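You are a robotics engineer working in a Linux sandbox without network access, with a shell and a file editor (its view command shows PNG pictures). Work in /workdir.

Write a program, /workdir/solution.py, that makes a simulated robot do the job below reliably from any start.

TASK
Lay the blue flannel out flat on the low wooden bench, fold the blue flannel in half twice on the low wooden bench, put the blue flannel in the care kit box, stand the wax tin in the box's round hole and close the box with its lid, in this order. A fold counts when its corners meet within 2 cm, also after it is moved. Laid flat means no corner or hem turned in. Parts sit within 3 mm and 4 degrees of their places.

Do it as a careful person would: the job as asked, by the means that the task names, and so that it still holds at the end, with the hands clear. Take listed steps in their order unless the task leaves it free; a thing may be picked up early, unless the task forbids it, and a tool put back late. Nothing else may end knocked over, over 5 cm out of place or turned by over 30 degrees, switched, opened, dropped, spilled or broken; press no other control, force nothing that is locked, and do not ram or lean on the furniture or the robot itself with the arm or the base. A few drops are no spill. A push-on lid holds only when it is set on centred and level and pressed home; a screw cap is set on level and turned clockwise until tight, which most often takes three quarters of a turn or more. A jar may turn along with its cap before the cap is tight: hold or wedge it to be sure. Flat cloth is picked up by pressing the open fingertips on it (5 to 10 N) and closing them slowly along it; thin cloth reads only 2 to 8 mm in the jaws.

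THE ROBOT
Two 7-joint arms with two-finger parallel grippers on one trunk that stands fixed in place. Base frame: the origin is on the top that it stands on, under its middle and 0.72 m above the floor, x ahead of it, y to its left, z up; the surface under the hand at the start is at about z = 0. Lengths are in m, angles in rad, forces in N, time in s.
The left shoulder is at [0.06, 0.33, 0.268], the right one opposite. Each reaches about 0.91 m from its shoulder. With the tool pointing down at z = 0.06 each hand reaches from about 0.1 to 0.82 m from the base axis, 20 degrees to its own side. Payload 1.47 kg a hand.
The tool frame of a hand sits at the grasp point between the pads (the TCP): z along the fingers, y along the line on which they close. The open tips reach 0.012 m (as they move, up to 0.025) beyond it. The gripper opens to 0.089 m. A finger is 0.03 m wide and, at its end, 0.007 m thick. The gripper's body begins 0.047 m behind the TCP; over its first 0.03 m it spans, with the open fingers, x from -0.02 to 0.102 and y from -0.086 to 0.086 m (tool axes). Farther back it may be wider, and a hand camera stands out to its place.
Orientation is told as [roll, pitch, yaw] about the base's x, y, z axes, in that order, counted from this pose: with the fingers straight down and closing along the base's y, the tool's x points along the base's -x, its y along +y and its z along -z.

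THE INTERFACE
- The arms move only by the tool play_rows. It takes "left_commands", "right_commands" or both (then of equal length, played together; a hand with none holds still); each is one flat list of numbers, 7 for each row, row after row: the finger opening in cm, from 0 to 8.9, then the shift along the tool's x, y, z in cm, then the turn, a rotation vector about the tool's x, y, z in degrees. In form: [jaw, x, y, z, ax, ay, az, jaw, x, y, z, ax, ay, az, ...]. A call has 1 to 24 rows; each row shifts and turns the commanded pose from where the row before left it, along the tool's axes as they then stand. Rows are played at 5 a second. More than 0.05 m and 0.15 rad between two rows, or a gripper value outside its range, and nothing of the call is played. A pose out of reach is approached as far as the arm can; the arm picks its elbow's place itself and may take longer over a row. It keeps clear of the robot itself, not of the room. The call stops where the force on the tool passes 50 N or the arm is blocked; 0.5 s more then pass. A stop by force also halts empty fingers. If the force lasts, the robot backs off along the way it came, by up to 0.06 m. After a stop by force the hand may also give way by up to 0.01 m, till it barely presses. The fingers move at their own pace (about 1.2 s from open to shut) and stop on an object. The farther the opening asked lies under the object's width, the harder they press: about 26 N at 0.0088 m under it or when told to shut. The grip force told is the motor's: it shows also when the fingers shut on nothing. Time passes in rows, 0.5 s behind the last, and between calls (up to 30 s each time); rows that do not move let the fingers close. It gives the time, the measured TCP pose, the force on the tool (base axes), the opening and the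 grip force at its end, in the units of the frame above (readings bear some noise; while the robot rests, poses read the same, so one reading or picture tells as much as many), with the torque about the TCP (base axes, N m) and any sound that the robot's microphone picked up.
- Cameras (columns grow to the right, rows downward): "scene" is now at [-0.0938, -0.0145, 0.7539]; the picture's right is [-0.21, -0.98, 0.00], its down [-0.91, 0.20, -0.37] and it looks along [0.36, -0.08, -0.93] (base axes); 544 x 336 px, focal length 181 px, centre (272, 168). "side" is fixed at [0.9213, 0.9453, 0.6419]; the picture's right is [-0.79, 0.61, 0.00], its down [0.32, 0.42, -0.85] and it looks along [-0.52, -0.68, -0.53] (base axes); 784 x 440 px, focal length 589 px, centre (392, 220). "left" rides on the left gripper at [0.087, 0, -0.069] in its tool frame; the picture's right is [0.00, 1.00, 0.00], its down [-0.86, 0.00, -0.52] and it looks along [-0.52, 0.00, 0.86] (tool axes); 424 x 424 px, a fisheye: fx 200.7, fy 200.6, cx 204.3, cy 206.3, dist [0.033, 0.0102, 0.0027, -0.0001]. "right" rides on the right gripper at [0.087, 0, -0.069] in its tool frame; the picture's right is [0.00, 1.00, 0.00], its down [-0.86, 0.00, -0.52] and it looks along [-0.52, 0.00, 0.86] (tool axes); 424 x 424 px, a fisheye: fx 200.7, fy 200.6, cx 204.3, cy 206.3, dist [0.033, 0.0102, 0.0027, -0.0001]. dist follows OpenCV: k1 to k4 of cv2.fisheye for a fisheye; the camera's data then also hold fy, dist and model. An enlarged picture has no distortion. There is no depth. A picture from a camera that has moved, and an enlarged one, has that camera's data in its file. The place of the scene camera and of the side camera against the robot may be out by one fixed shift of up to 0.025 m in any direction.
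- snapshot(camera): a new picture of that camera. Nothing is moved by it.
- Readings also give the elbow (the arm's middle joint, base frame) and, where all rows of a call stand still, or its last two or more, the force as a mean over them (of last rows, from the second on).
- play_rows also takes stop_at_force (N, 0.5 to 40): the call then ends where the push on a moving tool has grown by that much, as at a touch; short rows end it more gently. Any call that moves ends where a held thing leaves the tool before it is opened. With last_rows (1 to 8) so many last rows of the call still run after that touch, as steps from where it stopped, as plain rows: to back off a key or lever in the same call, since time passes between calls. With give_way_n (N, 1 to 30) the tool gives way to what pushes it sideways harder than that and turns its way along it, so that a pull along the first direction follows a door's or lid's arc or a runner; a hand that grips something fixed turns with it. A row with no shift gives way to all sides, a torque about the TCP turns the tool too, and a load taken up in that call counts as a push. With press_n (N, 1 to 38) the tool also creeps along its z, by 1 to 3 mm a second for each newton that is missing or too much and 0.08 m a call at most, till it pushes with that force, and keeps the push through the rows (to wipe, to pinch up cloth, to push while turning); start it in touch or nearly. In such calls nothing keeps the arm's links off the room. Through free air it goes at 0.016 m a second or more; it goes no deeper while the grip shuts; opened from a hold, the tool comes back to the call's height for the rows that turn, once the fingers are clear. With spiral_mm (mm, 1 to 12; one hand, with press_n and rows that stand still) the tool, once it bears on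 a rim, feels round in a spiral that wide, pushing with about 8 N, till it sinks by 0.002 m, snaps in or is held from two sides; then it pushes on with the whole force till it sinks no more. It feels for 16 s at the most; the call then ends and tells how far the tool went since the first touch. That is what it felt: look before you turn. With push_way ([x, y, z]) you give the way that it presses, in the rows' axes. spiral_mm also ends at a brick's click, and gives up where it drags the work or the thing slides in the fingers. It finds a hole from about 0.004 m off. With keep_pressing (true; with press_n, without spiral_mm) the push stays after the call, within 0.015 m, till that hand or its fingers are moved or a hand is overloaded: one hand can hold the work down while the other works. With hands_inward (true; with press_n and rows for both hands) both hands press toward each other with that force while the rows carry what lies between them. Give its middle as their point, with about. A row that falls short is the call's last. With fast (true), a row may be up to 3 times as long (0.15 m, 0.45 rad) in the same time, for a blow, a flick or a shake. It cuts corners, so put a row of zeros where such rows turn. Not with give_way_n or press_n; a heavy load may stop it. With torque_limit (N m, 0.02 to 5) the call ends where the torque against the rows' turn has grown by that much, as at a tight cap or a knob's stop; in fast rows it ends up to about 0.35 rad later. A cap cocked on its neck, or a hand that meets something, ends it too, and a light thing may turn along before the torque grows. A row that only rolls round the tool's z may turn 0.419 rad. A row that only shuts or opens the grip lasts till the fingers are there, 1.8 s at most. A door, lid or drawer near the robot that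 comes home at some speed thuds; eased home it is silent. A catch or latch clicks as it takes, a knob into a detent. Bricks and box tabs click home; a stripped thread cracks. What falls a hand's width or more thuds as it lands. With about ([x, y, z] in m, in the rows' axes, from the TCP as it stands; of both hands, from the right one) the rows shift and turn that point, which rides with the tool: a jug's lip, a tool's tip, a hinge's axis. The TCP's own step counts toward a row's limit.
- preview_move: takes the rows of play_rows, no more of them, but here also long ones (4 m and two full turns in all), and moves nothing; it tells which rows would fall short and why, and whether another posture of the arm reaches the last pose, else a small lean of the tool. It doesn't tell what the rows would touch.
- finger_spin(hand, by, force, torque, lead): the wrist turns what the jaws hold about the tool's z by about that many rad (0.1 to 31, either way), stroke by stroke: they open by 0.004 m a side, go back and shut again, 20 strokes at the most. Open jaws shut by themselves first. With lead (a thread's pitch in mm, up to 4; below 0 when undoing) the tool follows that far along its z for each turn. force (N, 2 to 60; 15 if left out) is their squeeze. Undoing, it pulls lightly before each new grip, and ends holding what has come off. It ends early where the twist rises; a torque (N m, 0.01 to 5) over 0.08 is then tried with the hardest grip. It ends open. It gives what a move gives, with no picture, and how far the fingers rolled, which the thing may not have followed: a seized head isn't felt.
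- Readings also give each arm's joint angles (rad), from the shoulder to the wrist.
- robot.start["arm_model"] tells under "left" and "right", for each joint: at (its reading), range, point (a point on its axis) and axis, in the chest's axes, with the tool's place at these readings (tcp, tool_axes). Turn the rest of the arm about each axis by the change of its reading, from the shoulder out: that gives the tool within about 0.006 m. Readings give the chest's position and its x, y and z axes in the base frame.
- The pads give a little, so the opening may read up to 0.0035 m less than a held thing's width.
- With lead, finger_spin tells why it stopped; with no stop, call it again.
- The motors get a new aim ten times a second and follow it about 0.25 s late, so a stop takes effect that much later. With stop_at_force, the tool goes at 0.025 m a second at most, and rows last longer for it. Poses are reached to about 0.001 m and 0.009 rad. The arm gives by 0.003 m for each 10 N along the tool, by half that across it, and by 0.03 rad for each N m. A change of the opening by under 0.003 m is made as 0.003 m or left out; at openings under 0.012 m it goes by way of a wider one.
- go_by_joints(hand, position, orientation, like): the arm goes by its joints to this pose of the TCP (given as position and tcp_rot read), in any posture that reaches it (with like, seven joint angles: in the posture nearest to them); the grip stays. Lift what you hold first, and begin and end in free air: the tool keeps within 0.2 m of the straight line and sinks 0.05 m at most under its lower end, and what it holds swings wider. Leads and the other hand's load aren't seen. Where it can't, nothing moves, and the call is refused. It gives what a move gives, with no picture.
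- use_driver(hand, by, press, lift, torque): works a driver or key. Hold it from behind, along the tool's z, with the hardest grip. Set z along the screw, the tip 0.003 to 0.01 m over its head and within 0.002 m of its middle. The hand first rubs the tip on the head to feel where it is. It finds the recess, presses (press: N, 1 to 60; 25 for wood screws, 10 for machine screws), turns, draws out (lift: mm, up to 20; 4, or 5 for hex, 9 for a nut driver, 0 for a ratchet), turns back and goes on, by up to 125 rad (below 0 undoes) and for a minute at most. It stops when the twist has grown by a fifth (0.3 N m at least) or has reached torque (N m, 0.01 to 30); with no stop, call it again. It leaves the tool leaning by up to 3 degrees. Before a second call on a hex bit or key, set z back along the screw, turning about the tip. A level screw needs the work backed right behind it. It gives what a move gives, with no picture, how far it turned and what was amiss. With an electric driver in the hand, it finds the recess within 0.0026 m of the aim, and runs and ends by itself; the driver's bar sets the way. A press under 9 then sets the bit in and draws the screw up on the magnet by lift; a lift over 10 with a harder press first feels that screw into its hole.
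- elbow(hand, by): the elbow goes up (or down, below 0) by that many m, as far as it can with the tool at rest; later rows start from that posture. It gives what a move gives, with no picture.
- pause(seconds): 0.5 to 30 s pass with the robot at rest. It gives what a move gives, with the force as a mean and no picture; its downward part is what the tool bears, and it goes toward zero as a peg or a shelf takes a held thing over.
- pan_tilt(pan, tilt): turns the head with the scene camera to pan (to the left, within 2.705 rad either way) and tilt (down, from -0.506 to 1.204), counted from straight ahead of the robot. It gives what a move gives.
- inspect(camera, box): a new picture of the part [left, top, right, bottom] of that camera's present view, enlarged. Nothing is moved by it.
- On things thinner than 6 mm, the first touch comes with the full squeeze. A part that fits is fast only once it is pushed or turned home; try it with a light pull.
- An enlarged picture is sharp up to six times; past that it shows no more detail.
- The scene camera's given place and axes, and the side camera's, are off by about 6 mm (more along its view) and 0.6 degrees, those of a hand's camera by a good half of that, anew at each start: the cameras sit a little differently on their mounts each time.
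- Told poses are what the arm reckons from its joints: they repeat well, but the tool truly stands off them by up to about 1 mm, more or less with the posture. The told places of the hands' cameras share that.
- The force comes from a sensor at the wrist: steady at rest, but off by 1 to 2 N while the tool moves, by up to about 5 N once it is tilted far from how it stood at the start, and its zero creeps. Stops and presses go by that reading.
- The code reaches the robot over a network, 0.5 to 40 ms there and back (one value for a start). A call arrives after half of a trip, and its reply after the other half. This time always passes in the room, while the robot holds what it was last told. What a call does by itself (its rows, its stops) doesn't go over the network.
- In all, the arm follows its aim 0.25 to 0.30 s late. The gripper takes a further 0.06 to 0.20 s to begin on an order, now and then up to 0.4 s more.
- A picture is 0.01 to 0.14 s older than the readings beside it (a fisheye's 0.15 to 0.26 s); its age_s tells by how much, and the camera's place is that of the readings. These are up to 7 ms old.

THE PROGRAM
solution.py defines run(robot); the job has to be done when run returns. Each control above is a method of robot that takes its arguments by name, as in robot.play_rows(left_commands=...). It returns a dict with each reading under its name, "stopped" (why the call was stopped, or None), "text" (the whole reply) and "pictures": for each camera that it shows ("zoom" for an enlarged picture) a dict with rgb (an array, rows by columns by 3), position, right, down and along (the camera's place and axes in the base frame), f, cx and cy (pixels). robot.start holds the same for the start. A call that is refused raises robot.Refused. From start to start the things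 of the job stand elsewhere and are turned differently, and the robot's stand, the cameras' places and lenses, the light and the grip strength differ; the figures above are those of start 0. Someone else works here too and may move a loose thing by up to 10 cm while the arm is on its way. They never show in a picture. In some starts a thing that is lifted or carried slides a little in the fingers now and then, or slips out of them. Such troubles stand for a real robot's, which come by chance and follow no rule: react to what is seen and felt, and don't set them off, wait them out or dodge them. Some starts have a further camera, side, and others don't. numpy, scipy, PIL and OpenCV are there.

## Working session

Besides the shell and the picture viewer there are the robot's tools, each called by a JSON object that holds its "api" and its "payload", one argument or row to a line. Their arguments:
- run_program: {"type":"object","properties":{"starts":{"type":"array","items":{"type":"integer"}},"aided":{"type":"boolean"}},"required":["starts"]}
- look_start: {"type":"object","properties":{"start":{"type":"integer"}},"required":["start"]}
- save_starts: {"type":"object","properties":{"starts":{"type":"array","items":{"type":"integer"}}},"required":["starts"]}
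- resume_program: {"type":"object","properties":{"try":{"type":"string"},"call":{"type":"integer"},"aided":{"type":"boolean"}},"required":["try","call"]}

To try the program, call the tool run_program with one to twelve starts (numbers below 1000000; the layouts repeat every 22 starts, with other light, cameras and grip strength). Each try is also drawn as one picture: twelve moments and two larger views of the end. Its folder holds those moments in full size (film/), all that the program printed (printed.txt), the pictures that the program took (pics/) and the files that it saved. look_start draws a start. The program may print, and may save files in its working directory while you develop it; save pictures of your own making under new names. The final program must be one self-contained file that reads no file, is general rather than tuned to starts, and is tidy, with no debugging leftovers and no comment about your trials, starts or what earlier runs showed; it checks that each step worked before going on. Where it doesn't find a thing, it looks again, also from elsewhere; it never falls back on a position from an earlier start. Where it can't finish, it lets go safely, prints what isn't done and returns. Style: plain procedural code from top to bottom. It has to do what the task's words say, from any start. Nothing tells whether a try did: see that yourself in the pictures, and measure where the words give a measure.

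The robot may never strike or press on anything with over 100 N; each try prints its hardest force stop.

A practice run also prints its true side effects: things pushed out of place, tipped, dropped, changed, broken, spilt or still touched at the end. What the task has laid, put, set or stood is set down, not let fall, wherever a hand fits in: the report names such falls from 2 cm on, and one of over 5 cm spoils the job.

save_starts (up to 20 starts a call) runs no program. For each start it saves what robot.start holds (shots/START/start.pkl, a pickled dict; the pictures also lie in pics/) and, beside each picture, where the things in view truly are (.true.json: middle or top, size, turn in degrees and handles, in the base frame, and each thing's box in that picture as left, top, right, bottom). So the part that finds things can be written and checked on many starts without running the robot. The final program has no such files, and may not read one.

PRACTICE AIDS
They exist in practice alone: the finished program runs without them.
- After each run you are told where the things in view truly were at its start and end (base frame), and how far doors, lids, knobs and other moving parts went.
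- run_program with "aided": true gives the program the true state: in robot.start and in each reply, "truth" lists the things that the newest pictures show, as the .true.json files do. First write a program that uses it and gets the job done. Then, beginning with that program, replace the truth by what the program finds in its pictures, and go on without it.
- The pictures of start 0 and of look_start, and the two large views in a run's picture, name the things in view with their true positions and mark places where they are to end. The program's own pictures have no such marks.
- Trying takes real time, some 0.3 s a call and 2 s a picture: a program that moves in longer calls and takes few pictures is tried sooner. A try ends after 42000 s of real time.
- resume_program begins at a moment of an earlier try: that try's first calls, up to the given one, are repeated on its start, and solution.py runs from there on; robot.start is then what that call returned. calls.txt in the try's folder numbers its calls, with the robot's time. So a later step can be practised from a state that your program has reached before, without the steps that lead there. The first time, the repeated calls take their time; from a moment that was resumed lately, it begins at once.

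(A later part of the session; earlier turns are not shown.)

```bash
cd /workdir && cat src/head.py src/devlog.py src/vis.py src/clothvis.py
```

```text
from itertools import combinations, permutations, product

import cv2
import numpy as np
from scipy.ndimage import gaussian_filter1d, map_coordinates, maximum_filter1d
from scipy.optimize import least_squares
from scipy.spatial.transform import Rotation as Rot

HALF_PX = 0.5
HANDS = ("left", "right")
SHOULDER = {"left": np.array([0.06, 0.33]), "right": np.array([0.06, -0.33])}
FINGERS_DOWN = np.diag([-1.0, 1.0, -1.0])
TIP = 0.025                      # the shut fingertips lie this far beyond the TCP
OPEN = 0.089
SIDE = 0.295                     # of the square flannel
ABSENT = 9.0                     # the height, in a plan, of a hand that is not there yet

ROBOT = {}                       # the robot and its newest readings
JAW = {"left": OPEN, "right": OPEN}
AT = {}                          # where the things were last seen


class Trouble(Exception):
    """A step that could not be finished."""

import pickle, time, traceback
np.set_printoptions(precision=4, suppress=True, linewidth=200)
EVENTS = []
TAG = [""]
SIDECAM = {}
T0 = time.time()

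def log(*a):
    with open("log.txt", "a") as f:
        print(f"[{ROBOT.get('clock', 0):6.1f} {time.time() - T0:5.0f}]", *a, file=f)

def note_picture(pic):
    EVENTS.append({"tag": TAG[0], "camera": pic["camera"], "position": pic["position"], "cx": pic["cx"], "clock": ROBOT["clock"], "truth": ROBOT.get("truth"),
                   "mount": {k: v.copy() for k, v in MOUNT.items()}, "pose": {h: measured(h) for h in HANDS}})
    pickle.dump(EVENTS, open("events.pkl", "wb"))

def truth(name):
    for e in [ROBOT] + EVENTS[::-1] + [ROBOT["robot"].start]:
        for t in e.get("truth") or []:
            if t["name"] == name:
                return t

def show(tag, *hands):
    for h in hands or HANDS:
        log(tag, h, measured(h), "F", ROBOT[h + "_wrist_force"], "w", ROBOT[h + "_grip_width"], ROBOT[h + "_grasp_force"], "q", ROBOT[h + "_joint angles"])

def spy(tag, point, size=0.2):
    start = SIDECAM or ROBOT["robot"].start["pictures"]
    if "side" not in start:
        return
    TAG[0] = tag
    pic = start["side"]
    u, v = project(pic, point)
    r = size * pic["f"] / np.linalg.norm(point - pic["position"])
    box = np.clip([u - r, v - r * 0.56, u + r, v + r * 0.56], 0, [784, 440, 784, 440])
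    if box[2] - box[0] > 20 and box[3] - box[1] > 10:
        picture("side", box)
    t = truth("blue flannel")
    log(tag, "true", t["own_corners"], t["top_z"], t["lies_open"])

STAT = []
V = {}

def check(name, place, share):
    t = truth({"box": "care kit box", "lid": "maple box lid", "tin": "red wax tin"}[name])
    if t:
        log("check", name, TAG[0], "share %.2f" % share, "err mm", ((place[:2] - t["centre"][:2]) * 1000).round(1), "deg", np.degrees(wrap(place[2] - np.radians(t["yaw"]), np.pi)).round(1) * (name != "tin"),
            "z", place[3].round(4), place[4:], "true", t["centre"], t["tilt"])

def cloth_stat(shown, view):
    t = truth("blue flannel")
    text = "\n %.0fs s%s a%.2f" % (ROBOT["clock"], shown, view["area"] / SIDE**2)
    if t:
        oc = np.array(t["own_corners"])
        d = np.sort(np.linalg.norm(oc[:, None] - oc[None], axis=-1)[np.triu_indices(4, 1)])
        log("seen", shown, "true", t["own_corners"], t["lies_open"], t["top_z"])
        d = (d * 1000).round().astype(int)
        if d[0] > 240: text += " D%.0f/%.0f" % (1000 * (np.linalg.norm(oc[0] - oc[2]) - np.linalg.norm(oc[1] - oc[3])), 1000 * skew(view) * (1 if corner_name(corners_of(view)[0]) in "02" else -1))
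        text += " %s o%.2f z%.0f" % (d[-1:] if d[-1] < 120 else d[:2] if d[1] < 120 else d[:4], t["lies_open"], t["top_z"] * 1000)
    STAT.append(text + ":")

def note_bite(hands):
    for hand in hands:
        show("bite", hand)
    STAT.append("/".join("%s%.1f" % (hand[0], width(hand) * 1000) for hand in hands))

def corner_name(point):
    t = truth("blue flannel")
    if not t:
        return "?"
    d = np.linalg.norm(np.array(t["own_corners"])[:, :2] - point, axis=1)
    return str(d.argmin()) if d.min() < 0.012 else "x"

def note_corners(corners):
    log("corners", [(corner_name(c["point"]), c["point"], round(c["doubt"], 1)) for c in corners])

def note_pair(corners, first, held):
    STAT.append("pair(%s)" % " ".join(h[0] + corner_name(corners[h]["point"]) + "*" * (h == first) for h in HANDS) + "drag%.0f" % (1000 * np.linalg.norm(held[:2] - corners[first]["grip"][:2])))

def note_trouble(trouble):
    log(traceback.format_exc())
    STAT.append("!! " + str(trouble).replace("the commanded pose", "|").split("|")[0][:90])

def note_call(name):
    if name not in ("snapshot", "inspect"):
        with open("moves.txt", "a") as f:
            print("%.1f" % ROBOT["clock"], name, *[x for h in HANDS for x in (h[0], measured(h)[:4].round(3), np.round(ROBOT[h + "_joint angles"], 2), ROBOT[h + "_grip_width"], ROBOT[h + "_grasp_force"])], file=f)

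def note_gather(grips, hem_hand=None):
    TAG[0] = "gathered"
    for hand in HANDS:
        show("gathered", hand); log("torque", ROBOT[hand + "_torque"])
    picture(hem_hand or "left", (130, 200, 290, 360))
    t = truth("blue flannel")
    if t:
        a, b = grips["left"][:2], grips["right"][:2]
        oc = np.array(t["own_corners"])
        STAT.append("sym" + ",".join("%.0f" % (1000 * v) for v in cross(unit(a - b), oc[:, :2] - a)))

def note_stack(view, expected):
    if expected < 1 or not squarely(view) or view["area"] > 0.6 * SIDE**2 or "creases" not in AT:
        return
    corners = corners_of(view)
    order = np.argsort(corners @ np.sum(AT["creases"], 0))[:1 if len(AT["creases"]) == 2 else 2]
    boxed = point_gaps(AT["flannel"], footprint("box")) < 0
    for k in order:
        out = unit(unit(corners[k] - corners[k - 1]) + unit(corners[k] - corners[k - 3]))
        at = corners[k] - 0.012 * out
        yaw = best_turn("left", pose(at, 0.1, angle_of(-out), 0), 2 * np.pi)[3]
        for tag, height, ahead in (("stack above", 0.19, 0.0), ("stack aslant", 0.155, 0.11))[len(AT["creases"]) == 1:2 - boxed]:
            TAG[0] = "stack plain"
            try:
                pic = look_down(at, height, yaw, ahead=ahead)
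            except Trouble:
                continue
            TAG[0] = tag
            enlarged(pic, np.c_[rectangle(at, 0, (0.06, 0.06)), np.full(4, 0.005)])

# ---------------------------------------------------------------- cameras

MOUNT = {"left": np.zeros(6), "right": np.zeros(6)}


def frame(pic, mount=None):
    """Place and axes (columns: right, down, along) of a picture's camera, with the mount's error taken out."""
    axes = np.stack([pic["right"], pic["down"], pic["along"]], 1)
    if mount is None:
        mount = MOUNT.get(pic.get("camera"), np.zeros(6))
    return pic["position"] + axes @ mount[:3], axes @ Rot.from_rotvec(mount[3:]).as_matrix()


def bend(pic, t):
    k = pic["dist"]
    return t * (1 + k[0] * t**2 + k[1] * t**4 + k[2] * t**6 + k[3] * t**8)


def project(pic, points, mount=None):
    eye, axes = frame(pic, mount)
    d = (np.asarray(points, float) - eye) @ axes
    if pic.get("model") == "fisheye":
        r = np.hypot(d[..., 0], d[..., 1]) + 1e-12
        scale = bend(pic, np.arctan2(r, d[..., 2])) / r
    else:
        scale = 1 / np.maximum(d[..., 2], 1e-6)
    return d[..., :2] * scale[..., None] * [pic["f"], pic.get("fy", pic["f"])] + [pic["cx"] - HALF_PX, pic["cy"] - HALF_PX]


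def rays(pic, pixels, mount=None):
    eye, axes = frame(pic, mount)
    xy = (np.asarray(pixels, float) - [pic["cx"] - HALF_PX, pic["cy"] - HALF_PX]) / [pic["f"], pic.get("fy", pic["f"])]
    if pic.get("model") == "fisheye":
        r = np.linalg.norm(xy, axis=-1, keepdims=True) + 1e-12
        grid = np.linspace(0, 1.5, 600)
        xy = xy / r * np.tan(np.interp(r, bend(pic, grid), grid))
    d = np.concatenate([xy, np.ones_like(xy[..., :1])], -1) @ axes.T
    return eye, d / np.linalg.norm(d, axis=-1, keepdims=True)


def on_plane(pic, pixels, z, mount=None):
    eye, d = rays(pic, pixels, mount)
    return eye + d * ((z - eye[2]) / d[..., 2:])


def clear_view(pic, pixels):
    """Which pixels show the room, and not the gripper or the lens's rim."""
    u, v = pixels[..., 0], pixels[..., 1]
    h, w = pic["rgb"].shape[:2]
    ok = (u >= 1) & (v >= 1) & (u <= w - 2) & (v <= h - 2)
    if pic.get("model") == "fisheye":
        ok &= (np.hypot(u - pic["cx"], v - pic["cy"]) < 212) & (v < pic["cy"] + 22)
    return ok


def top_view(pic, centre, half, z, cell=0.001):
    """The picture laid on the plane at height z: image (rows along x, columns along y), valid mask, cell centres."""
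    steps = (np.arange(int(round(2 * half / cell))) + 0.5) * cell - half
    x, y = np.meshgrid(centre[0] + steps, centre[1] + steps, indexing="ij")
    points = np.stack([x, y, np.full_like(x, z)], -1)
    uv = project(pic, points).astype(np.float32)
    image = cv2.remap(np.ascontiguousarray(pic["rgb"], np.float32), uv[..., 0], uv[..., 1], cv2.INTER_CUBIC)
    return np.clip(image, 0, 255), clear_view(pic, uv), points


def peak_offset(a, b, c):
    return 0.5 * (a - c) / min(a - 2 * b + c, -1e-9)


def long_edges(fine, valid):
    """Where a band-passed view shows the outlines of things, as against the small marks of the bench."""
    strong = ((np.abs(fine) > 0.07) & valid).astype(np.uint8)
    _, labels, stats, _ = cv2.connectedComponentsWithStats(strong)
    long = np.maximum(stats[:, cv2.CC_STAT_WIDTH], stats[:, cv2.CC_STAT_HEIGHT]) > 35
    long[0] = False
    return long[labels]


def calibrate(camera, pics, centre):
    """Finds how a camera really sits on its hand, from the bench's marks as several pictures show them."""
    size, reach = 11, 15
    matches = []
    views = []
    for pic in pics:
        image, valid, points = top_view(pic, centre, 0.32, 0.0)
        grey = np.log(image.mean(2) + 8)
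        fine = cv2.GaussianBlur(grey, (0, 0), 1.3) - cv2.GaussianBlur(grey, (0, 0), 6)
        valid &= np.linalg.norm(points[..., :2] - pic["position"][:2], axis=-1) < 1.3 * pic["position"][2]
        valid &= (image[..., 0] > image[..., 2]) & ~long_edges(fine, valid)
        views.append((fine, cv2.erode(valid.astype(np.uint8), np.ones((2 * size + 5,) * 2), borderValue=0)))
    for a, b in combinations(range(len(pics)), 2):
        both = views[a][1] & views[b][1] & (camera in (pics[a]["camera"], pics[b]["camera"]))
        both[:size + reach] = both[-size - reach:] = both[:, :size + reach] = both[:, -size - reach:] = 0
        spots = cv2.goodFeaturesToTrack(views[a][0], 120, 0.001, 14, mask=both, blockSize=9)
        for j, i in ([] if spots is None else spots[:, 0].astype(int)):
            patch = views[a][0][i - size:i + size + 1, j - size:j + size + 1]
            wide = size + reach
            score = cv2.matchTemplate(views[b][0][i - wide:i + wide + 1, j - wide:j + wide + 1], patch, cv2.TM_CCOEFF_NORMED)
            m, n = np.unravel_index(score.argmax(), score.shape)
            rivals = score[np.hypot(*(np.indices(score.shape) - [[[m]], [[n]]])) > 4.5].max()
            if score[m, n] < max(0.7, rivals + 0.15) or not (0 < m < 2 * reach and 0 < n < 2 * reach):
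                continue
            shift = [m - reach + peak_offset(*score[m - 1:m + 2, n]), n - reach + peak_offset(*score[m, n - 1:n + 2]), 0]
            matches.append((a, b, project(pics[a], points[i, j]), project(pics[b], points[i, j] + 0.001 * np.array(shift))))
    if len(matches) < 20:
        return False
    index = np.array([m[:2] for m in matches])
    pixels = np.array([m[2:] for m in matches])

    def misfit(mount):
        seen = np.zeros((len(matches), 2, 2))
        for k, pic in enumerate(pics):
            seen[index == k] = on_plane(pic, pixels[index == k], 0.0, mount if pic["camera"] == camera else None)[:, :2]
        return np.r_[(seen[:, 0] - seen[:, 1]).ravel() * 1000, mount[:3] * 100, mount[3:] * 60]

    mount = np.zeros(6)
    for scale in (3.0, 1.0, 0.4):
        mount = least_squares(misfit, mount, loss="cauchy", f_scale=scale, x_scale=0.003).x
    agree = np.linalg.norm(misfit(mount)[:-6].reshape(-1, 2), axis=1) < 1.0
    log("calibration", len(matches), agree.sum(), np.median(np.abs(misfit(mount)[:-6])), mount * 1000)
    if agree.sum() < 15:
        return False
    MOUNT[camera] = mount
    return True

# ---------------------------------------------------------------- seeing the flannel

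def tints(image):
    """Logarithms of green to red and of blue to green: colour, whatever the brightness."""
    image = cv2.GaussianBlur(image, (0, 0), 0.8) + 3
    return np.log(image[..., 1] / image[..., 0]), np.log(image[..., 2] / image[..., 1])


def cloth_mask(image, valid, least_blue):
    """The flannel in a top view: the bluish patch that holds the most plain blue."""
    green, blue = tints(image)
    core = valid & (blue > 0.03) & (green + blue > 0.15) & (image[..., 2] > 25)
    loose = (valid & (blue > least_blue) & (green + blue > -0.12)).astype(np.uint8)
    count, labels = cv2.connectedComponents(cv2.morphologyEx(loose, cv2.MORPH_OPEN, np.ones((2, 2))) & loose, connectivity=4)
    votes = np.bincount(labels[core], minlength=count)
    votes[0] = 0
    if votes.max() < 300:
        return np.zeros_like(loose)
    mask = cv2.dilate((labels == votes.argmax()).astype(np.uint8), np.ones((3, 3))) & loose
    outlines = cv2.findContours(mask, cv2.RETR_EXTERNAL, cv2.CHAIN_APPROX_NONE)[0]
    return cv2.drawContours(np.zeros_like(mask), [max(outlines, key=cv2.contourArea)], -1, 1, cv2.FILLED)


def outline_of(mask, points):
    """The outline of a mask in the base frame, counter-clockwise, a point every millimetre."""
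    cells = max(cv2.findContours(mask, cv2.RETR_EXTERNAL, cv2.CHAIN_APPROX_NONE)[0], key=len)[:, 0]
    line = gaussian_filter1d(points[cells[:, 1], cells[:, 0], :2], 1.0, axis=0, mode="wrap")
    if cross(line, np.roll(line, -1, 0)).sum() < 0:
        line = line[::-1]
    line = np.vstack([line, line[:1]])
    run = np.r_[0, np.cumsum(np.linalg.norm(np.diff(line, axis=0), axis=1))]
    at = np.arange(0, run[-1], 0.001)
    return np.stack([np.interp(at, run, line[:, 0]), np.interp(at, run, line[:, 1])], 1)


def cross(a, b):
    return a[..., 0] * b[..., 1] - a[..., 1] * b[..., 0]


def unit(v):
    return np.asarray(v, float) / (np.linalg.norm(v) + 1e-12)


def fit_line(points):
    """Middle, direction (from the first point to the last) and scatter of a run of points."""
    middle = points.mean(0)
    _, spread, axes = np.linalg.svd(points - middle, full_matrices=False)
    return middle, axes[0] * np.sign(axes[0] @ (points[-1] - points[0])), spread[1] / np.sqrt(len(points))


def meet(p, d, q, e):
    return p + d * cross(q - p, e) / (cross(d, e) + 1e-12)


def cloth_view(pic, centre, half=0.3, z=0.002):
    """What one picture shows of the flannel, or None."""
    image, valid, points = top_view(pic, centre, half, z)
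    least_blue = -0.13
    if "box" in AT:
        least_blue = np.where(point_gaps(points[..., :2], footprint("box")) < 0.004, 0.06, least_blue)
    mask = cloth_mask(image, valid, least_blue)
    if mask.sum() < 3000:
        return None
    outline = outline_of(mask, points)
    cells = np.round((outline - points[0, 0, :2]) / 0.001).astype(int).clip(0, len(mask) - 1)
    rim = cv2.erode(valid.astype(np.uint8), np.ones((7, 7)), borderValue=0)[cells[:, 0], cells[:, 1]] == 0
    return {"pic": pic, "eye": frame(pic)[0], "mask": mask, "points": points, "outline": outline, "rim": rim,
            "whole": not rim.any(), "area": mask.sum() * 1e-6, "centre": points[mask > 0][:, :2].mean(0)}


def straight_run(line, k, way):
    """The outline as it leaves its point k one way: a place on it, its direction, and for how many millimetres it is straight."""
    middle, direction, _ = fit_line(line[(k + way * np.arange(3, 17)) % len(line)])
    for length in range(20, 64, 4):
        longer = fit_line(line[(k + way * np.arange(3, length + 1)) % len(line)])
        if longer[2] > 0.0006 + 4e-6 * length:
            return middle, direction, length - 4
        if length <= 32:
            middle, direction, _ = longer
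    return middle, direction, 60


def tips_of(view):
    """The pointed places of the outline, each with the two hems that leave it, counter-clockwise first."""
    line = view["outline"]
    back, ahead = line - np.roll(line, 9, 0), np.roll(line, -9, 0) - line
    turn = np.arctan2(cross(back, ahead), (back * ahead).sum(1))
    tips = []
    for k in np.flatnonzero((turn > 0.65) & (turn == maximum_filter1d(turn, 17, mode="wrap")) & ~view["rim"]):
        (p, d, run_d), (q, e, run_e) = straight_run(line, k, 1), straight_run(line, k, -1)
        point, angle = meet(p, d, q, e), np.degrees(np.arccos(np.clip(d @ e, -1, 1)))
        blunt = np.linalg.norm(point - line[k])
        doubt = max(angle - 95, 0) / 25 + 600 * min(blunt, 0.01) - min(run_d, run_e) / 60
        tips.append({"point": point if blunt < 0.008 else line[k], "hems": np.array([d, e]), "runs": (run_d, run_e), "doubt": doubt, "eye": view["eye"]})
    return tips


def crossing(eyes, points):
    """Where the rays from these eyes through these points of the bench meet, and by how much they miss each other."""
    ways = np.c_[points, np.full(len(points), 0.002)] - eyes
    ways /= np.linalg.norm(ways, axis=1)[:, None]
    across = np.eye(3) - ways[:, :, None] * ways[:, None]
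    point = np.linalg.solve(across.sum(0) + np.diag([0, 0, 1e-4]), np.einsum("kij,kj->i", across, eyes))
    return point, np.linalg.norm(np.einsum("kij,kj->ki", across, point - eyes), axis=1).max()


def likely_corners(views):
    """The tips that several views show, the least doubtful first: a true corner lies on the bench, square and with straight
    hems, and the end of a fold doesn't."""
    groups = []
    for tip in sorted((tip for view in views for tip in tips_of(view)), key=lambda tip: tip["doubt"]):
        for group in groups:
            if (np.linalg.norm(group[0]["point"] - tip["point"]) < 0.014 and unit(group[0]["hems"].sum(0)) @ unit(tip["hems"].sum(0)) > 0.7
                    and not any(np.allclose(known["eye"], tip["eye"]) for known in group)):
                group.append(tip)
                break
        else:
            groups.append([tip])
    corners = []
    for group in (group for group in groups if len(group) > 1):
        every = {key: np.array([tip[key] for tip in group]) for key in group[0]}
        point, miss = crossing(every["eye"], every["point"])
        doubt = np.median(every["doubt"]) + 250 * np.clip(point[2], 0.002, 0.014) + 500 * miss + len(views) - len(group) - 1
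        corners.append({"point": point[:2], "hems": np.array([unit(hem) for hem in np.median(every["hems"], 0)]),
                        "runs": np.median(every["runs"], 0), "doubt": doubt})
    return sorted(corners, key=lambda corner: corner["doubt"])


def neighbours(corners, outline):
    """Pairs of corners that one hem may join, the likeliest first; each corner's side tells which of its hems that is."""
    line = gaussian_filter1d(outline, 4.0, axis=0, mode="wrap")
    at = [np.linalg.norm(line - corner["point"], axis=1).argmin() for corner in corners]
    pairs = []
    for (a, start), (b, end) in permutations(zip(corners, at), 2):
        count, chord = (end - start) % len(line), b["point"] - a["point"]
        path = np.vstack([a["point"], np.roll(line, -start, 0)[:count + 1], b["point"]])
        length, apart = np.linalg.norm(np.diff(path, axis=0), axis=1).sum(), np.linalg.norm(chord)
        straight = ramp(apart, 0.22, 0.27) * ramp(np.abs(cross(unit(chord), path - a["point"])).max(), 0.035, 0.015)
        passed = sum(max(3.5 - corner["doubt"], 0) for corner, k in zip(corners, at) if 15 < (k - start) % len(line) < count - 15)
        misfit = max(length - 0.305, 0) * 60 + max(0.22 - length, 0) * 30 + max(apart - 0.3, 0) * 200
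        pairs.append((a["doubt"] + b["doubt"] + misfit + passed - 3 * straight, dict(a, side=0), dict(b, side=1)))
    return sorted(pairs, key=lambda pair: pair[0])


def frame_of(view):
    """The corners of the smallest rectangle round the outline, counter-clockwise."""
    rough = cv2.boxPoints(cv2.minAreaRect((view["outline"] * 1000).astype(np.float32))).astype(float) / 1000
    return rough if cross(rough[1] - rough[0], rough[2] - rough[1]) > 0 else rough[::-1]


def corners_of(view):
    """The four tips of a flannel that lies squarely, counter-clockwise."""
    line, rough, corners = view["outline"], frame_of(view), []
    for k in range(4):
        way = unit(unit(rough[k] - rough[k - 1]) + unit(rough[k] - rough[k - 3]))
        far = line @ way
        tip = line[far > far.max() - 0.002].mean(0)
        corners.append(tip + way * (far.max() + 0.0013 - tip @ way))
    return np.array(corners)


def bluntness(view):
    """How far the outline stays, at its worst corner, from where the two edges next to that corner would meet."""
    line, rough, gaps = view["outline"], frame_of(view), []
    for k in range(4):
        ways = [unit(rough[k - 3] - rough[k]), unit(rough[k - 1] - rough[k])]
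        edges = []
        for way, inward in (ways, ways[::-1]):
            along, inside = (line - rough[k]) @ way, (line - rough[k]) @ inward
            near = (along > 0.018) & (along < 0.07) & (inside < np.minimum(0.8 * along, 0.035))
            edges += fit_line(line[near])[:2] if near.sum() > 15 else (rough[k], way)
        gaps.append(np.linalg.norm(line - meet(*edges), axis=1).min())
    return max(gaps)


def side_lengths(corners):
    return np.linalg.norm(np.roll(corners, -1, 0) - corners, axis=1)


def squarely(view):
    """Whether the outline has four corners and not much besides."""
    return bluntness(view) < 0.012 and inside(corners_of(view), view["outline"]) > -0.032


def folds_shown(view, lenient=False):
    """How many neat folds the outline tells of: 0 where the flannel lies flat, None where it is neither flat nor neatly folded."""
    sides, share, gap = np.sort(side_lengths(corners_of(view))), view["area"] / SIDE**2, bluntness(view)
    short, long = np.sort(side_lengths(frame_of(view))[:2])
    log("shape", "share %.3f" % share, sides, "rect %.3f %.3f gap %.4f" % (short, long, gap))
    if share > 0.965 and sides[0] > 0.286 - 0.004 * lenient and gap < 0.008:
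        return 0
    if 0.47 < share and short < 0.157 and 0.29 < sides[2] and long < 0.31 and gap < 0.01:
        return 1
    if 0.235 < share and long < 0.161 and gap < 0.016:
        return 2
    return None
```

```bash
cd /workdir && cat src/motion.py src/plan.py
```

```text
# ---------------------------------------------------------------- moving
# A pose is [x, y, z, yaw, lean x, lean y, opening]: the place of the shut fingertips, the unwrapped turn about the
# vertical, a lean as a level rotation vector, and the finger opening.

STILL = np.array([0.003, 0.003, 0.003, 0.02, 0.02, 0.02])


def call(name, **arguments):
    try:
        reply = getattr(ROBOT["robot"], name)(**arguments)
    except ROBOT["robot"].Refused as refusal:
        raise Trouble("refused: %s" % refusal)
    ROBOT.update(reply)
    note_call(name)
    return reply


def other(hand):
    return HANDS[hand == "left"]


def heading(angle):
    return np.stack([np.cos(angle), np.sin(angle)], -1)


def angle_of(v):
    return np.arctan2(v[..., 1], v[..., 0])


def wrap(angle, period=2 * np.pi):
    return (angle + period / 2) % period - period / 2


def left_of(v):
    return np.stack([-v[..., 1], v[..., 0]], -1)


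def pose(xy, z, yaw, jaw, toward=(0.0, 0.0)):
    """toward: the level direction that the wrist leans to, as long as the lean in rad."""
    xy, toward = np.asarray(xy, float), np.asarray(toward)
    return np.stack(np.broadcast_arrays(xy[..., 0], xy[..., 1], z, yaw, -toward[..., 1], toward[..., 0], jaw), -1)


def toward_of(p):
    return -left_of(p[..., 4:6])


def tool_axes(p):
    return (Rot.from_rotvec([p[4], p[5], 0]) * Rot.from_euler("z", p[3])).as_matrix() @ FINGERS_DOWN


def pose_of(tip, axes, about, jaw):
    """The pose of fingertips with these tool axes, its yaw within half a turn of about."""
    lean = np.cross([0, 0, 1.0], -axes[:, 2])
    lean = unit(lean) * np.arctan2(np.linalg.norm(lean), -axes[2, 2])
    upright = Rot.from_rotvec(-lean).as_matrix() @ axes @ FINGERS_DOWN
    return np.r_[tip, about + wrap(angle_of(upright[:2, 0]) - about), lean[:2], jaw]


def measured(hand):
    axes = Rot.from_euler("xyz", ROBOT[hand + "_tcp_rot"]).as_matrix() @ FINGERS_DOWN
    tip = np.array(ROBOT[hand + "_position"]) + TIP * axes[:, 2]
    wrist = ROBOT[hand + "_joint angles"][6] * (1 if hand == "left" else -1)
    return pose_of(tip, axes, angle_of(tip[:2] - SHOULDER[hand]) - np.pi + wrist, JAW[hand])


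def width(hand):
    return ROBOT[hand + "_grip_width"]


def holds(hand):
    return JAW[hand] == 0 and width(hand) > 0.0008


def must(stopped):
    if stopped:
        raise Trouble(stopped)


def changed(p, xy=None, z=None, yaw=None, jaw=None, toward=None):
    return pose(p[:2] if xy is None else xy, p[2] if z is None else z, p[3] if yaw is None else yaw,
                p[6] if jaw is None else jaw, toward_of(p) if toward is None else toward)


def play(tracks, **options):
    """Plays rows of poses, one list for each hand that moves."""
    rows = {}
    for hand, track in tracks.items():
        track = [measured(hand)] + list(track)
        axes = [tool_axes(p) for p in track]
        tcp = [p[:3] - TIP * a[:, 2] for p, a in zip(track, axes)]
        rows[hand] = [[np.clip(track[k + 1][6], 0, OPEN) * 100, *(axes[k].T @ (tcp[k + 1] - tcp[k]) * 100),
                       *Rot.from_matrix(axes[k].T @ axes[k + 1]).as_rotvec(degrees=True)] for k in range(len(track) - 1)]
    for first in range(0, len(rows[hand]), 24):
        part = {hand: np.round(r[first:first + 24], 4) for hand, r in rows.items()}
        reply = call("play_rows", **{hand + "_commands": r.ravel().tolist() for hand, r in part.items()}, **options)
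        JAW.update({hand: r[-1, 0] / 100 for hand, r in part.items()})
        if reply["stopped"]:
            log("stopped", reply["stopped"])
            return reply["stopped"]
    for hand, track in tracks.items():
        if np.linalg.norm((measured(hand) - track[-1])[:3]) > 0.012 and "press_n" not in options:
            log("fell short", hand, track[-1], reply["text"])
            return "the %s hand fell short" % hand
    return None


def move(paths, step=0.04, turn=0.13, jaw_step=1.0, rest=0, **options):
    """Moves one hand or both through the given poses in straight lines; tells why it was stopped, if it was."""
    paths = {hand: np.vstack([measured(hand), path]) for hand, path in paths.items()}
    tracks = {hand: [] for hand in paths}
    steps = np.broadcast_to(step, len(next(iter(paths.values()))) - 1)
    for k, length in enumerate(steps):
        count = 1
        for path in paths.values():
            d = path[k + 1] - path[k]
            count = max(count, np.linalg.norm(d[:3]) / length, np.linalg.norm(d[3:6]) / turn, abs(d[6]) / jaw_step)
        count = int(np.ceil(count - 1e-6))
        for hand, path in paths.items():
            tracks[hand] += list(np.linspace(path[k], path[k + 1], count + 1)[1:])
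    return play({hand: track + track[-1:] * rest for hand, track in tracks.items()}, **options)


def segment_gap(a, b, c, d):
    """Distance between the segments ab and cd; below zero where they cross."""
    def to_segment(p, s, t):
        along = np.clip(((p - s) * (t - s)).sum(-1) / (((t - s) ** 2).sum(-1) + 1e-12), 0, 1)
        return np.linalg.norm(p - s - along[..., None] * (t - s), axis=-1)
    gap = np.minimum(np.minimum(to_segment(a, c, d), to_segment(b, c, d)), np.minimum(to_segment(c, a, b), to_segment(d, a, b)))
    crossing = (cross(b - a, c - a) * cross(b - a, d - a) < 0) & (cross(d - c, a - c) * cross(d - c, b - c) < 0)
    return np.where(crossing, -gap, gap)


def reach_room(hand, xy, leaning=0.0):
    """How far inside its working range a hand is at this place: upright, or reaching that much farther by leaning."""
    out = np.linalg.norm(xy - SHOULDER[hand], axis=-1)
    return np.min([0.71 + leaning - out, out - 0.25, np.linalg.norm(xy - SHOULDER[other(hand)], axis=-1) - 0.19, np.linalg.norm(xy, axis=-1) - 0.16], 0)


def pair_room(left, right):
    apart = segment_gap(SHOULDER["left"], left, SHOULDER["right"], right) - 0.10
    return np.minimum(np.minimum(reach_room("left", left), reach_room("right", right)), apart)


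def hand_balls(hand, p):
    """Balls that enclose a hand and its forearm: centres and radii."""
    linkage = 0.025 + p[6] / 2
    local = np.array([[0, 0, -0.015, 0.02], [0, linkage, -0.06, 0.02], [0, -linkage, -0.06, 0.02], [0, 0.02, -0.1, 0.04],
                      [0, -0.02, -0.1, 0.04], [0, 0.02, -0.14, 0.04], [0, -0.02, -0.14, 0.04], [0, 0, -0.2, 0.047], [0, 0, -0.26, 0.05],
                      [0.094, 0, -0.11, 0.025], [0.06, 0, -0.135, 0.015], [-0.036, 0, -0.125, 0.023]])
    centres = p[:3] + local[:, :3] @ tool_axes(p).T
    back = np.r_[SHOULDER[hand], 0.55] - centres[8]
    forearm = centres[8] + np.outer([0.076, 0.15, 0.22, 0.29], unit(back))
    return np.vstack([centres, forearm]), np.r_[local[:, 3], [0.058] * 4]


def hands_gap(left, right):
    (a, ra), (b, rb) = hand_balls("left", left), hand_balls("right", right)
    return (np.linalg.norm(a[:, None] - b[None], axis=-1) - ra[:, None] - rb[None]).min()


def way_gap(left, right):
    """The least gap between the hands along two paths that are followed together."""
    return min(hands_gap(a, b) for k in range(len(left) - 1)
               for a, b in zip(np.linspace(left[k], left[k + 1], 9), np.linspace(right[k], right[k + 1], 9)))


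def wrist_turn(hand, p):
    """About how far the last joint is turned from its middle in a pose."""
    out = p[..., :2] - SHOULDER[hand]
    return p[..., 3] - angle_of(out) + np.pi - 1.6 * cross(out, toward_of(p)) / np.linalg.norm(out, axis=-1)


def wrist_room(hand, path):
    """How far the wrist stays from the ends of its turn along a path."""
    return 3.05 - np.abs(wrist_turn(hand, np.asarray(path))).max()


def leaned(hand, p):
    """The pose with the wrist leaned toward the shoulder as far as the reach asks."""
    out = p[:2] - SHOULDER[hand]
    short = np.linalg.norm(out) - (0.056 + np.sqrt(0.649**2 - (p[2] + 0.004) ** 2))
    return p if short <= 0 else changed(p, toward=-unit(out) * min(short / 0.24, 0.6))


def within_reach(hand, p):
    wrist = p[:3] - 0.325 * tool_axes(p)[:, 2]
    return np.hypot(np.linalg.norm(wrist[:2] - SHOULDER[hand]) - 0.076, wrist[2] - 0.321) < 0.645


def turned(path, by):
    return np.asarray(path) + [0, 0, 0, by, 0, 0, 0]


def best_turn(hand, path, period=np.pi):
    """The path with the hand turned by whole periods so that the wrist has room and least to turn."""
    now = measured(hand)[3]
    choices = [turned(path, k * period) for k in range(-8, 9)]
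    return min(choices, key=lambda c: abs(np.atleast_2d(c)[0, 3] - now) - 30 * min(wrist_room(hand, c) - 0.4, 0))


def best_turns(paths):
    """As best_turn for two hands, which also have to keep clear of each other; None where they can't. A hand that holds
    something stays turned as it is."""
    choices = {hand: [c for c in (turned(paths[hand], k * np.pi) for k in ([0] if holds(hand) else range(-5, 6))) if wrist_room(hand, c) > 0.1]
               for hand in HANDS}
    best, least = None, np.inf
    for left, right in product(choices["left"], choices["right"]):
        gap = way_gap(left, right)
        cost = -300 * min(gap - 0.025, 0) + sum(abs(c[0, 3] - measured(hand)[3]) - 20 * min(wrist_room(hand, c) - 0.4, 0)
                                                for hand, c in zip(HANDS, (left, right)))
        if gap > 0.004 and cost < least:
            best, least = {"left": left, "right": right}, cost
    return best


def within_turn(hand, xy, yaw):
    toward = angle_of(xy - SHOULDER[hand])
    return np.clip(yaw, toward - 5.6, toward - 0.65)


def parked(hand):
    xy, now = SHOULDER[hand] + 0.33 * heading(-0.6 if hand == "right" else 0.45), measured(hand)
    return pose(xy, 0.2, within_turn(hand, xy, now[3]), now[6])


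def arc(hand, start, end):
    """About the poses that a hand passes when its joints turn evenly from one pose to the other."""
    path, out = np.linspace(start, end, 12), np.array([start[:2], end[:2]]) - SHOULDER[hand]
    path[:, :2] = SHOULDER[hand] + np.linspace(*np.linalg.norm(out, axis=1), 12)[:, None] * heading(np.linspace(*angle_of(out), 12))
    return path


def go(hand, p):
    """Brings a hand to a pose by its joints, with the elbow above the line from the shoulder to the hand."""
    if (np.abs(p - measured(hand))[:6] < STILL).all() and abs(ROBOT[hand + "_joint angles"][2]) < 0.2:
        return
    axes, out, sign = tool_axes(p), angle_of(p[:2] - SHOULDER[hand]), -1 if hand == "left" else 1
    try:
        stopped = call("go_by_joints", hand=hand, position=(p[:3] - TIP * axes[:, 2]).tolist(),
                       orientation=Rot.from_matrix(axes @ FINGERS_DOWN).as_euler("xyz").tolist(),
                       like=[sign * out, 0.1, 0, 2.1, 0, 0.9, sign * (out - p[3] - np.pi)])["stopped"]
    except Trouble as refusal:
        log("refused", hand, p, refusal)
        STAT.append("refused")
        stopped = move({hand: arc(hand, measured(hand), changed(p, jaw=JAW[hand]))[1:]})
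    if stopped:
        raise Trouble("the %s hand was stopped on its way: %s" % (hand, stopped))


def route_gap(route):
    """The least gap between the hands when they go to these poses one after the other."""
    at, least = {hand: measured(hand) for hand in HANDS}, np.inf
    for hand, goal in route:
        for at[hand] in arc(hand, at[hand], goal)[1:]:
            least = min(least, hands_gap(at["left"], at["right"]))
    return least


def travel(goals):
    """Brings hands to new poses, well above the bench and clear of each other. An empty hand that has no goal steps aside."""
    goals = {**{hand: parked(hand) for hand in HANDS if not holds(hand)}, **goals}
    legs, aside = list(goals.items()), [(hand, parked(hand)) for hand in goals]
    routes = [before + after for before in ([], aside[:1], aside[1:], aside, aside[::-1]) for after in (legs, legs[::-1])]
    now = {hand: measured(hand) for hand in HANDS}
    last = hands_gap(*({**now, **goals}[hand] for hand in HANDS))
    route = max(routes, key=lambda route: min(route_gap(route), 0.03, last - 0.002))
    if route_gap(route) < min(0.0, hands_gap(now["left"], now["right"]) - 0.002):
        raise Trouble("the hands would meet")
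    for hand, goal in route:
        go(hand, goal)


def picture(camera, box=None):
    reply = call("snapshot", camera=camera) if box is None else call("inspect", camera=camera, box=[int(v) for v in box])
    pic = dict(reply["pictures"][camera if box is None else "zoom"], camera=camera)
    note_picture(pic)
    return pic


def enlarged(pic, points):
    """A new, enlarged picture of the part of a camera's present view that holds these points."""
    uv = project(pic, points)
    size = np.clip(np.ptp(uv, axis=0).max(), 72, 420)
    corner = np.clip((uv.min(0) + uv.max(0) - size) / 2, 0, 423 - size)
    return picture(pic["camera"], [*corner, *(corner.astype(int) + int(size))])


def look_pose(hand, xy, height, yaw, ahead=None, aside=0.0):
    """The pose that holds the hand's camera at this height with the place that far ahead of it and to its left, or as near
    to that as the robot's own body allows."""
    ahead = 0.13 * height if ahead is None else ahead
    xy = xy + (0.087 - ahead) * heading(yaw) - aside * left_of(heading(yaw))
    for post, least in ((np.zeros(2), 0.17), (SHOULDER[other(hand)], 0.23), (SHOULDER[hand], 0.25)):
        xy = post + unit(xy - post) * max(np.linalg.norm(xy - post), least)
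    return leaned(hand, pose(xy, height - 0.094, within_turn(hand, xy, yaw), OPEN))


def look_from(hand, p):
    travel({hand: p})
    play({hand: [changed(measured(hand), jaw=OPEN)]})
    return picture(hand)


def look_down(xy, height, yaw=None, **offsets):
    """A picture from the left hand above a place."""
    xy = np.asarray(xy, float)[:2]
    yaw = within_turn("left", xy, measured("left")[3] if yaw is None else yaw)
    return look_from("left", look_pose("left", xy, height, yaw, **offsets))

# ---------------------------------------------------------------- where to work

def rectangle(centre, yaw, size):
    """Corners, counter-clockwise."""
    a, b = heading(yaw) * size[0] / 2, left_of(heading(yaw)) * size[1] / 2
    return np.asarray(centre)[..., None, :2] + np.stack([a + b, b - a, -a - b, a - b], -2)


def outside(shape, other):
    """How far the points of other lie beyond the best-parting edge of a convex, counter-clockwise shape."""
    edges = np.roll(shape, -1, -2) - shape
    edges = edges / np.linalg.norm(edges, axis=-1, keepdims=True)
    return cross(other[..., None, :, :] - shape[..., :, None, :], edges[..., :, None, :]).min(-1).max(-1)


def inside(shape, other):
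    """How far all points of other lie within a convex, counter-clockwise shape."""
    edges = np.roll(shape, -1, 0) - shape
    return (cross(edges[:, None], other[..., None, :, :] - shape[:, None]) / np.linalg.norm(edges, axis=1)[:, None]).min((-2, -1))


def shapes_gap(a, b):
    return np.maximum(outside(a, b), outside(b, a))


def footprint(name):
    return rectangle(AT[name], AT[name][2], BOX)


def things():
    """The outlines of all that stands on the bench but the flannel."""
    return [footprint("box"), footprint("lid"), rectangle(AT["tin"], 0, (2 * TIN_RADIUS,) * 2), rectangle((0, 0), 0, (0.18, 0.12)),
            *(rectangle(SHOULDER[hand], 0, (0.13, 0.13)) for hand in HANDS)]


def clearance(shapes):
    """How far convex shapes stay from the things on the bench, and inside the part of it that those things mark out."""
    bench = cv2.convexHull(np.vstack(things()).astype(np.float32))[:, 0].astype(float)
    return np.min([0.02 + inside(bench, shapes)] + [shapes_gap(shapes, thing) for thing in things()], 0)


def finger_room(p):
    """The gap between the fingers of a hand that stands on the bench and the things on it."""
    return min(shapes_gap(rectangle(p, p[3], (0.03, p[6] + 0.02)), thing) for thing in things())


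def point_gaps(points, shape):
    """How far each point lies outside a convex, counter-clockwise shape."""
    return outside(shape, points[..., None, :])


def places(yaws):
    """A grid of places in front of the robot, each with all these directions."""
    x, y, yaw = (g.ravel() for g in np.meshgrid(np.arange(0.24, 0.56, 0.01), np.arange(-0.3, 0.31, 0.01), yaws))
    return np.stack([x, y], 1), heading(yaw)


def work_place(trailing):
    """Where to lay the flannel: its middle and the direction from the right hand to the left. trailing is +1 where the
    flannel is to lie to the left of that direction, else -1."""
    centre, along = places(np.radians(np.arange(0, 181, 7.5)))
    across = along * SIDE / 2
    ahead = left_of(across)
    front, rear = (1.3, 1.0) if trailing > 0 else (1.0, 1.3)
    room = clearance(centre[:, None] + np.stack([across + front * ahead, front * ahead - across, -across - rear * ahead, across - rear * ahead], 1))
    back = trailing * ahead
    arms = np.min([pair_room(centre + 0.9 * across + k * back, centre - 0.9 * across + k * back) for k in (1.5, -0.9)], 0)
    for hand, sign in zip(HANDS, (1, -1)):
        arms = np.minimum(arms, 0.665 - np.linalg.norm(centre + 0.9 * sign * across + 1.5 * back - SHOULDER[hand], axis=1))
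    best = (np.minimum(room, arms + 0.015) + 0.1 * np.minimum(arms, 0.05) + 0.1 * np.minimum(room, 0.05)).argmax()
    log("work place", centre[best], along[best], "room", room[best], "arms", arms[best])
    return centre[best], along[best]


def drag_end(hand, anchor, start):
    """Where a hand can drag the flannel to, away from the anchor, so that it trails over free bench within the other hand's reach."""
    way = heading(np.radians(np.arange(0, 360, 5)))
    end, tail, side = anchor + 0.37 * way, anchor + 0.1 * way, 0.07 * left_of(way)
    room = clearance(np.stack([end + side, tail + side, tail - side, end - side], 1))
    arms = pair_room(end, tail) if hand == "left" else pair_room(tail, end)
    best = (np.minimum(np.minimum(room, arms), 0.03) - 0.05 * np.linalg.norm(end - start, axis=1)).argmax()
    log("drag end", hand, anchor, end[best], room[best], arms[best])
    return end[best]


def spun(vectors, turn):
    vectors = np.asarray(vectors)
    return vectors[..., :1] * heading(turn) + vectors[..., 1:] * left_of(heading(turn))


def arm_room(paths, period):
    """The room for both arms and wrists along paths, given by stop and by choice. The hands may be turned by whole periods."""
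    rooms = [pair_room(*(paths[hand][..., :2] + 0.3 * toward_of(paths[hand]) for hand in HANDS)).min(0)]
    for hand, path in paths.items():
        turns = wrist_turn(hand, path)
        rooms.append(0.12 * (2.85 - np.ptp(turns, axis=0) / 2 - np.abs(wrap((turns.max(0) + turns.min(0)) / 2, period))))
    return np.min(rooms, 0)


def side_by_side(ends, across):
    """The grips for the second fold, at the two long edges of the doubled flannel. The hands turn their cameras away from
    each other and lean outward, so that the pads' outer corners bear on the edges."""
    return {hand: pose(ends[hand] - 0.017 * sign * across, 0.012, angle_of(-sign * across), 0.045, 0.25 * sign * across) for hand, sign in zip(HANDS, (1, -1))}


def second_room(middle, across):
    """The room for the grips of the second fold; across leads from the right hand to the left."""
    grips = side_by_side({"left": middle + SIDE / 4 * across, "right": middle - SIDE / 4 * across}, across)
    return arm_room({hand: grip[None] for hand, grip in grips.items()}, 2 * np.pi)


def before_second(middle, way):
    """How well a first fold that lies here suits the second."""
    return np.minimum(np.maximum(second_room(middle, way), second_room(middle, -way)), 0.025)


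def way_into_box():
    """The middle of the felt, and the way to it over the box's near wall."""
    forward = heading(AT["box"][2])
    return AT["box"][:2] - 0.035 * left_of(forward), forward * np.sign(forward @ AT["box"][:2])


def before_box(middle, way):
    """How well a second fold that lies here suits being drawn into the box by its crease."""
    felt, forward = way_into_box()
    return 0.15 * np.minimum(((felt - 0.17 * forward - middle) * way).sum(-1), 0.08) + 0.015 * way @ forward


def crease_ahead(grips):
    """How far ahead of the middle of a fold the fingertips lay it down: the gathered ridge lies down beyond them."""
    return SIDE / 4 + 0.0145 - grips["left"][6] / 2


def landing_place(grips, landing, outlook):
    """Where to lay a fold down: its middle, the way from there to its crease, and how far the hands turn meanwhile."""
    pivot, across = (grips["left"][:2] + grips["right"][:2]) / 2, grips["left"][:2] - grips["right"][:2]
    turns = angle_of(across) + np.radians(np.arange(-67.5, 68, 7.5))
    middle, way = places(np.r_[turns - np.pi / 2, turns + np.pi / 2])
    turn, length = wrap(angle_of(left_of(way)) - angle_of(across), np.pi), np.linalg.norm(across) + 0.03
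    paths = {hand: np.array([np.broadcast_to(grip, (len(turn), 7))] + [
        pose(middle + (crease_ahead(grips) - behind) * way + spun(grip[:2] - pivot, turn), z, grip[3] + turn, 0, spun(toward_of(grip), turn) + tip * way)
        for behind, z, tip in (landing[0], (-0.03, 0.01, landing[-1][2]))]) for hand, grip in grips.items()}
    rooms = np.array([clearance(rectangle(middle - 0.01 * way, angle_of(way), (0.2, length))),
                      shapes_gap(rectangle(middle + 0.1 * way, angle_of(way), (0.14, length)), footprint("box")),
                      arm_room(paths, 2 * np.pi if length < 0.2 else np.pi)])
    best = (2 * np.minimum(rooms.min(0), 0.02) + 0.1 * np.minimum(rooms, 0.06).sum(0) + outlook(middle, way, turn) - 0.003 * np.abs(turn)).argmax()
    log("landing", middle[best], "way %.0f turn %.0f" % (np.degrees(angle_of(way[best])), np.degrees(turn[best])), rooms[:, best], outlook(middle[best], way[best], turn[best]).round(3))
    return middle[best], way[best], turn[best]
```

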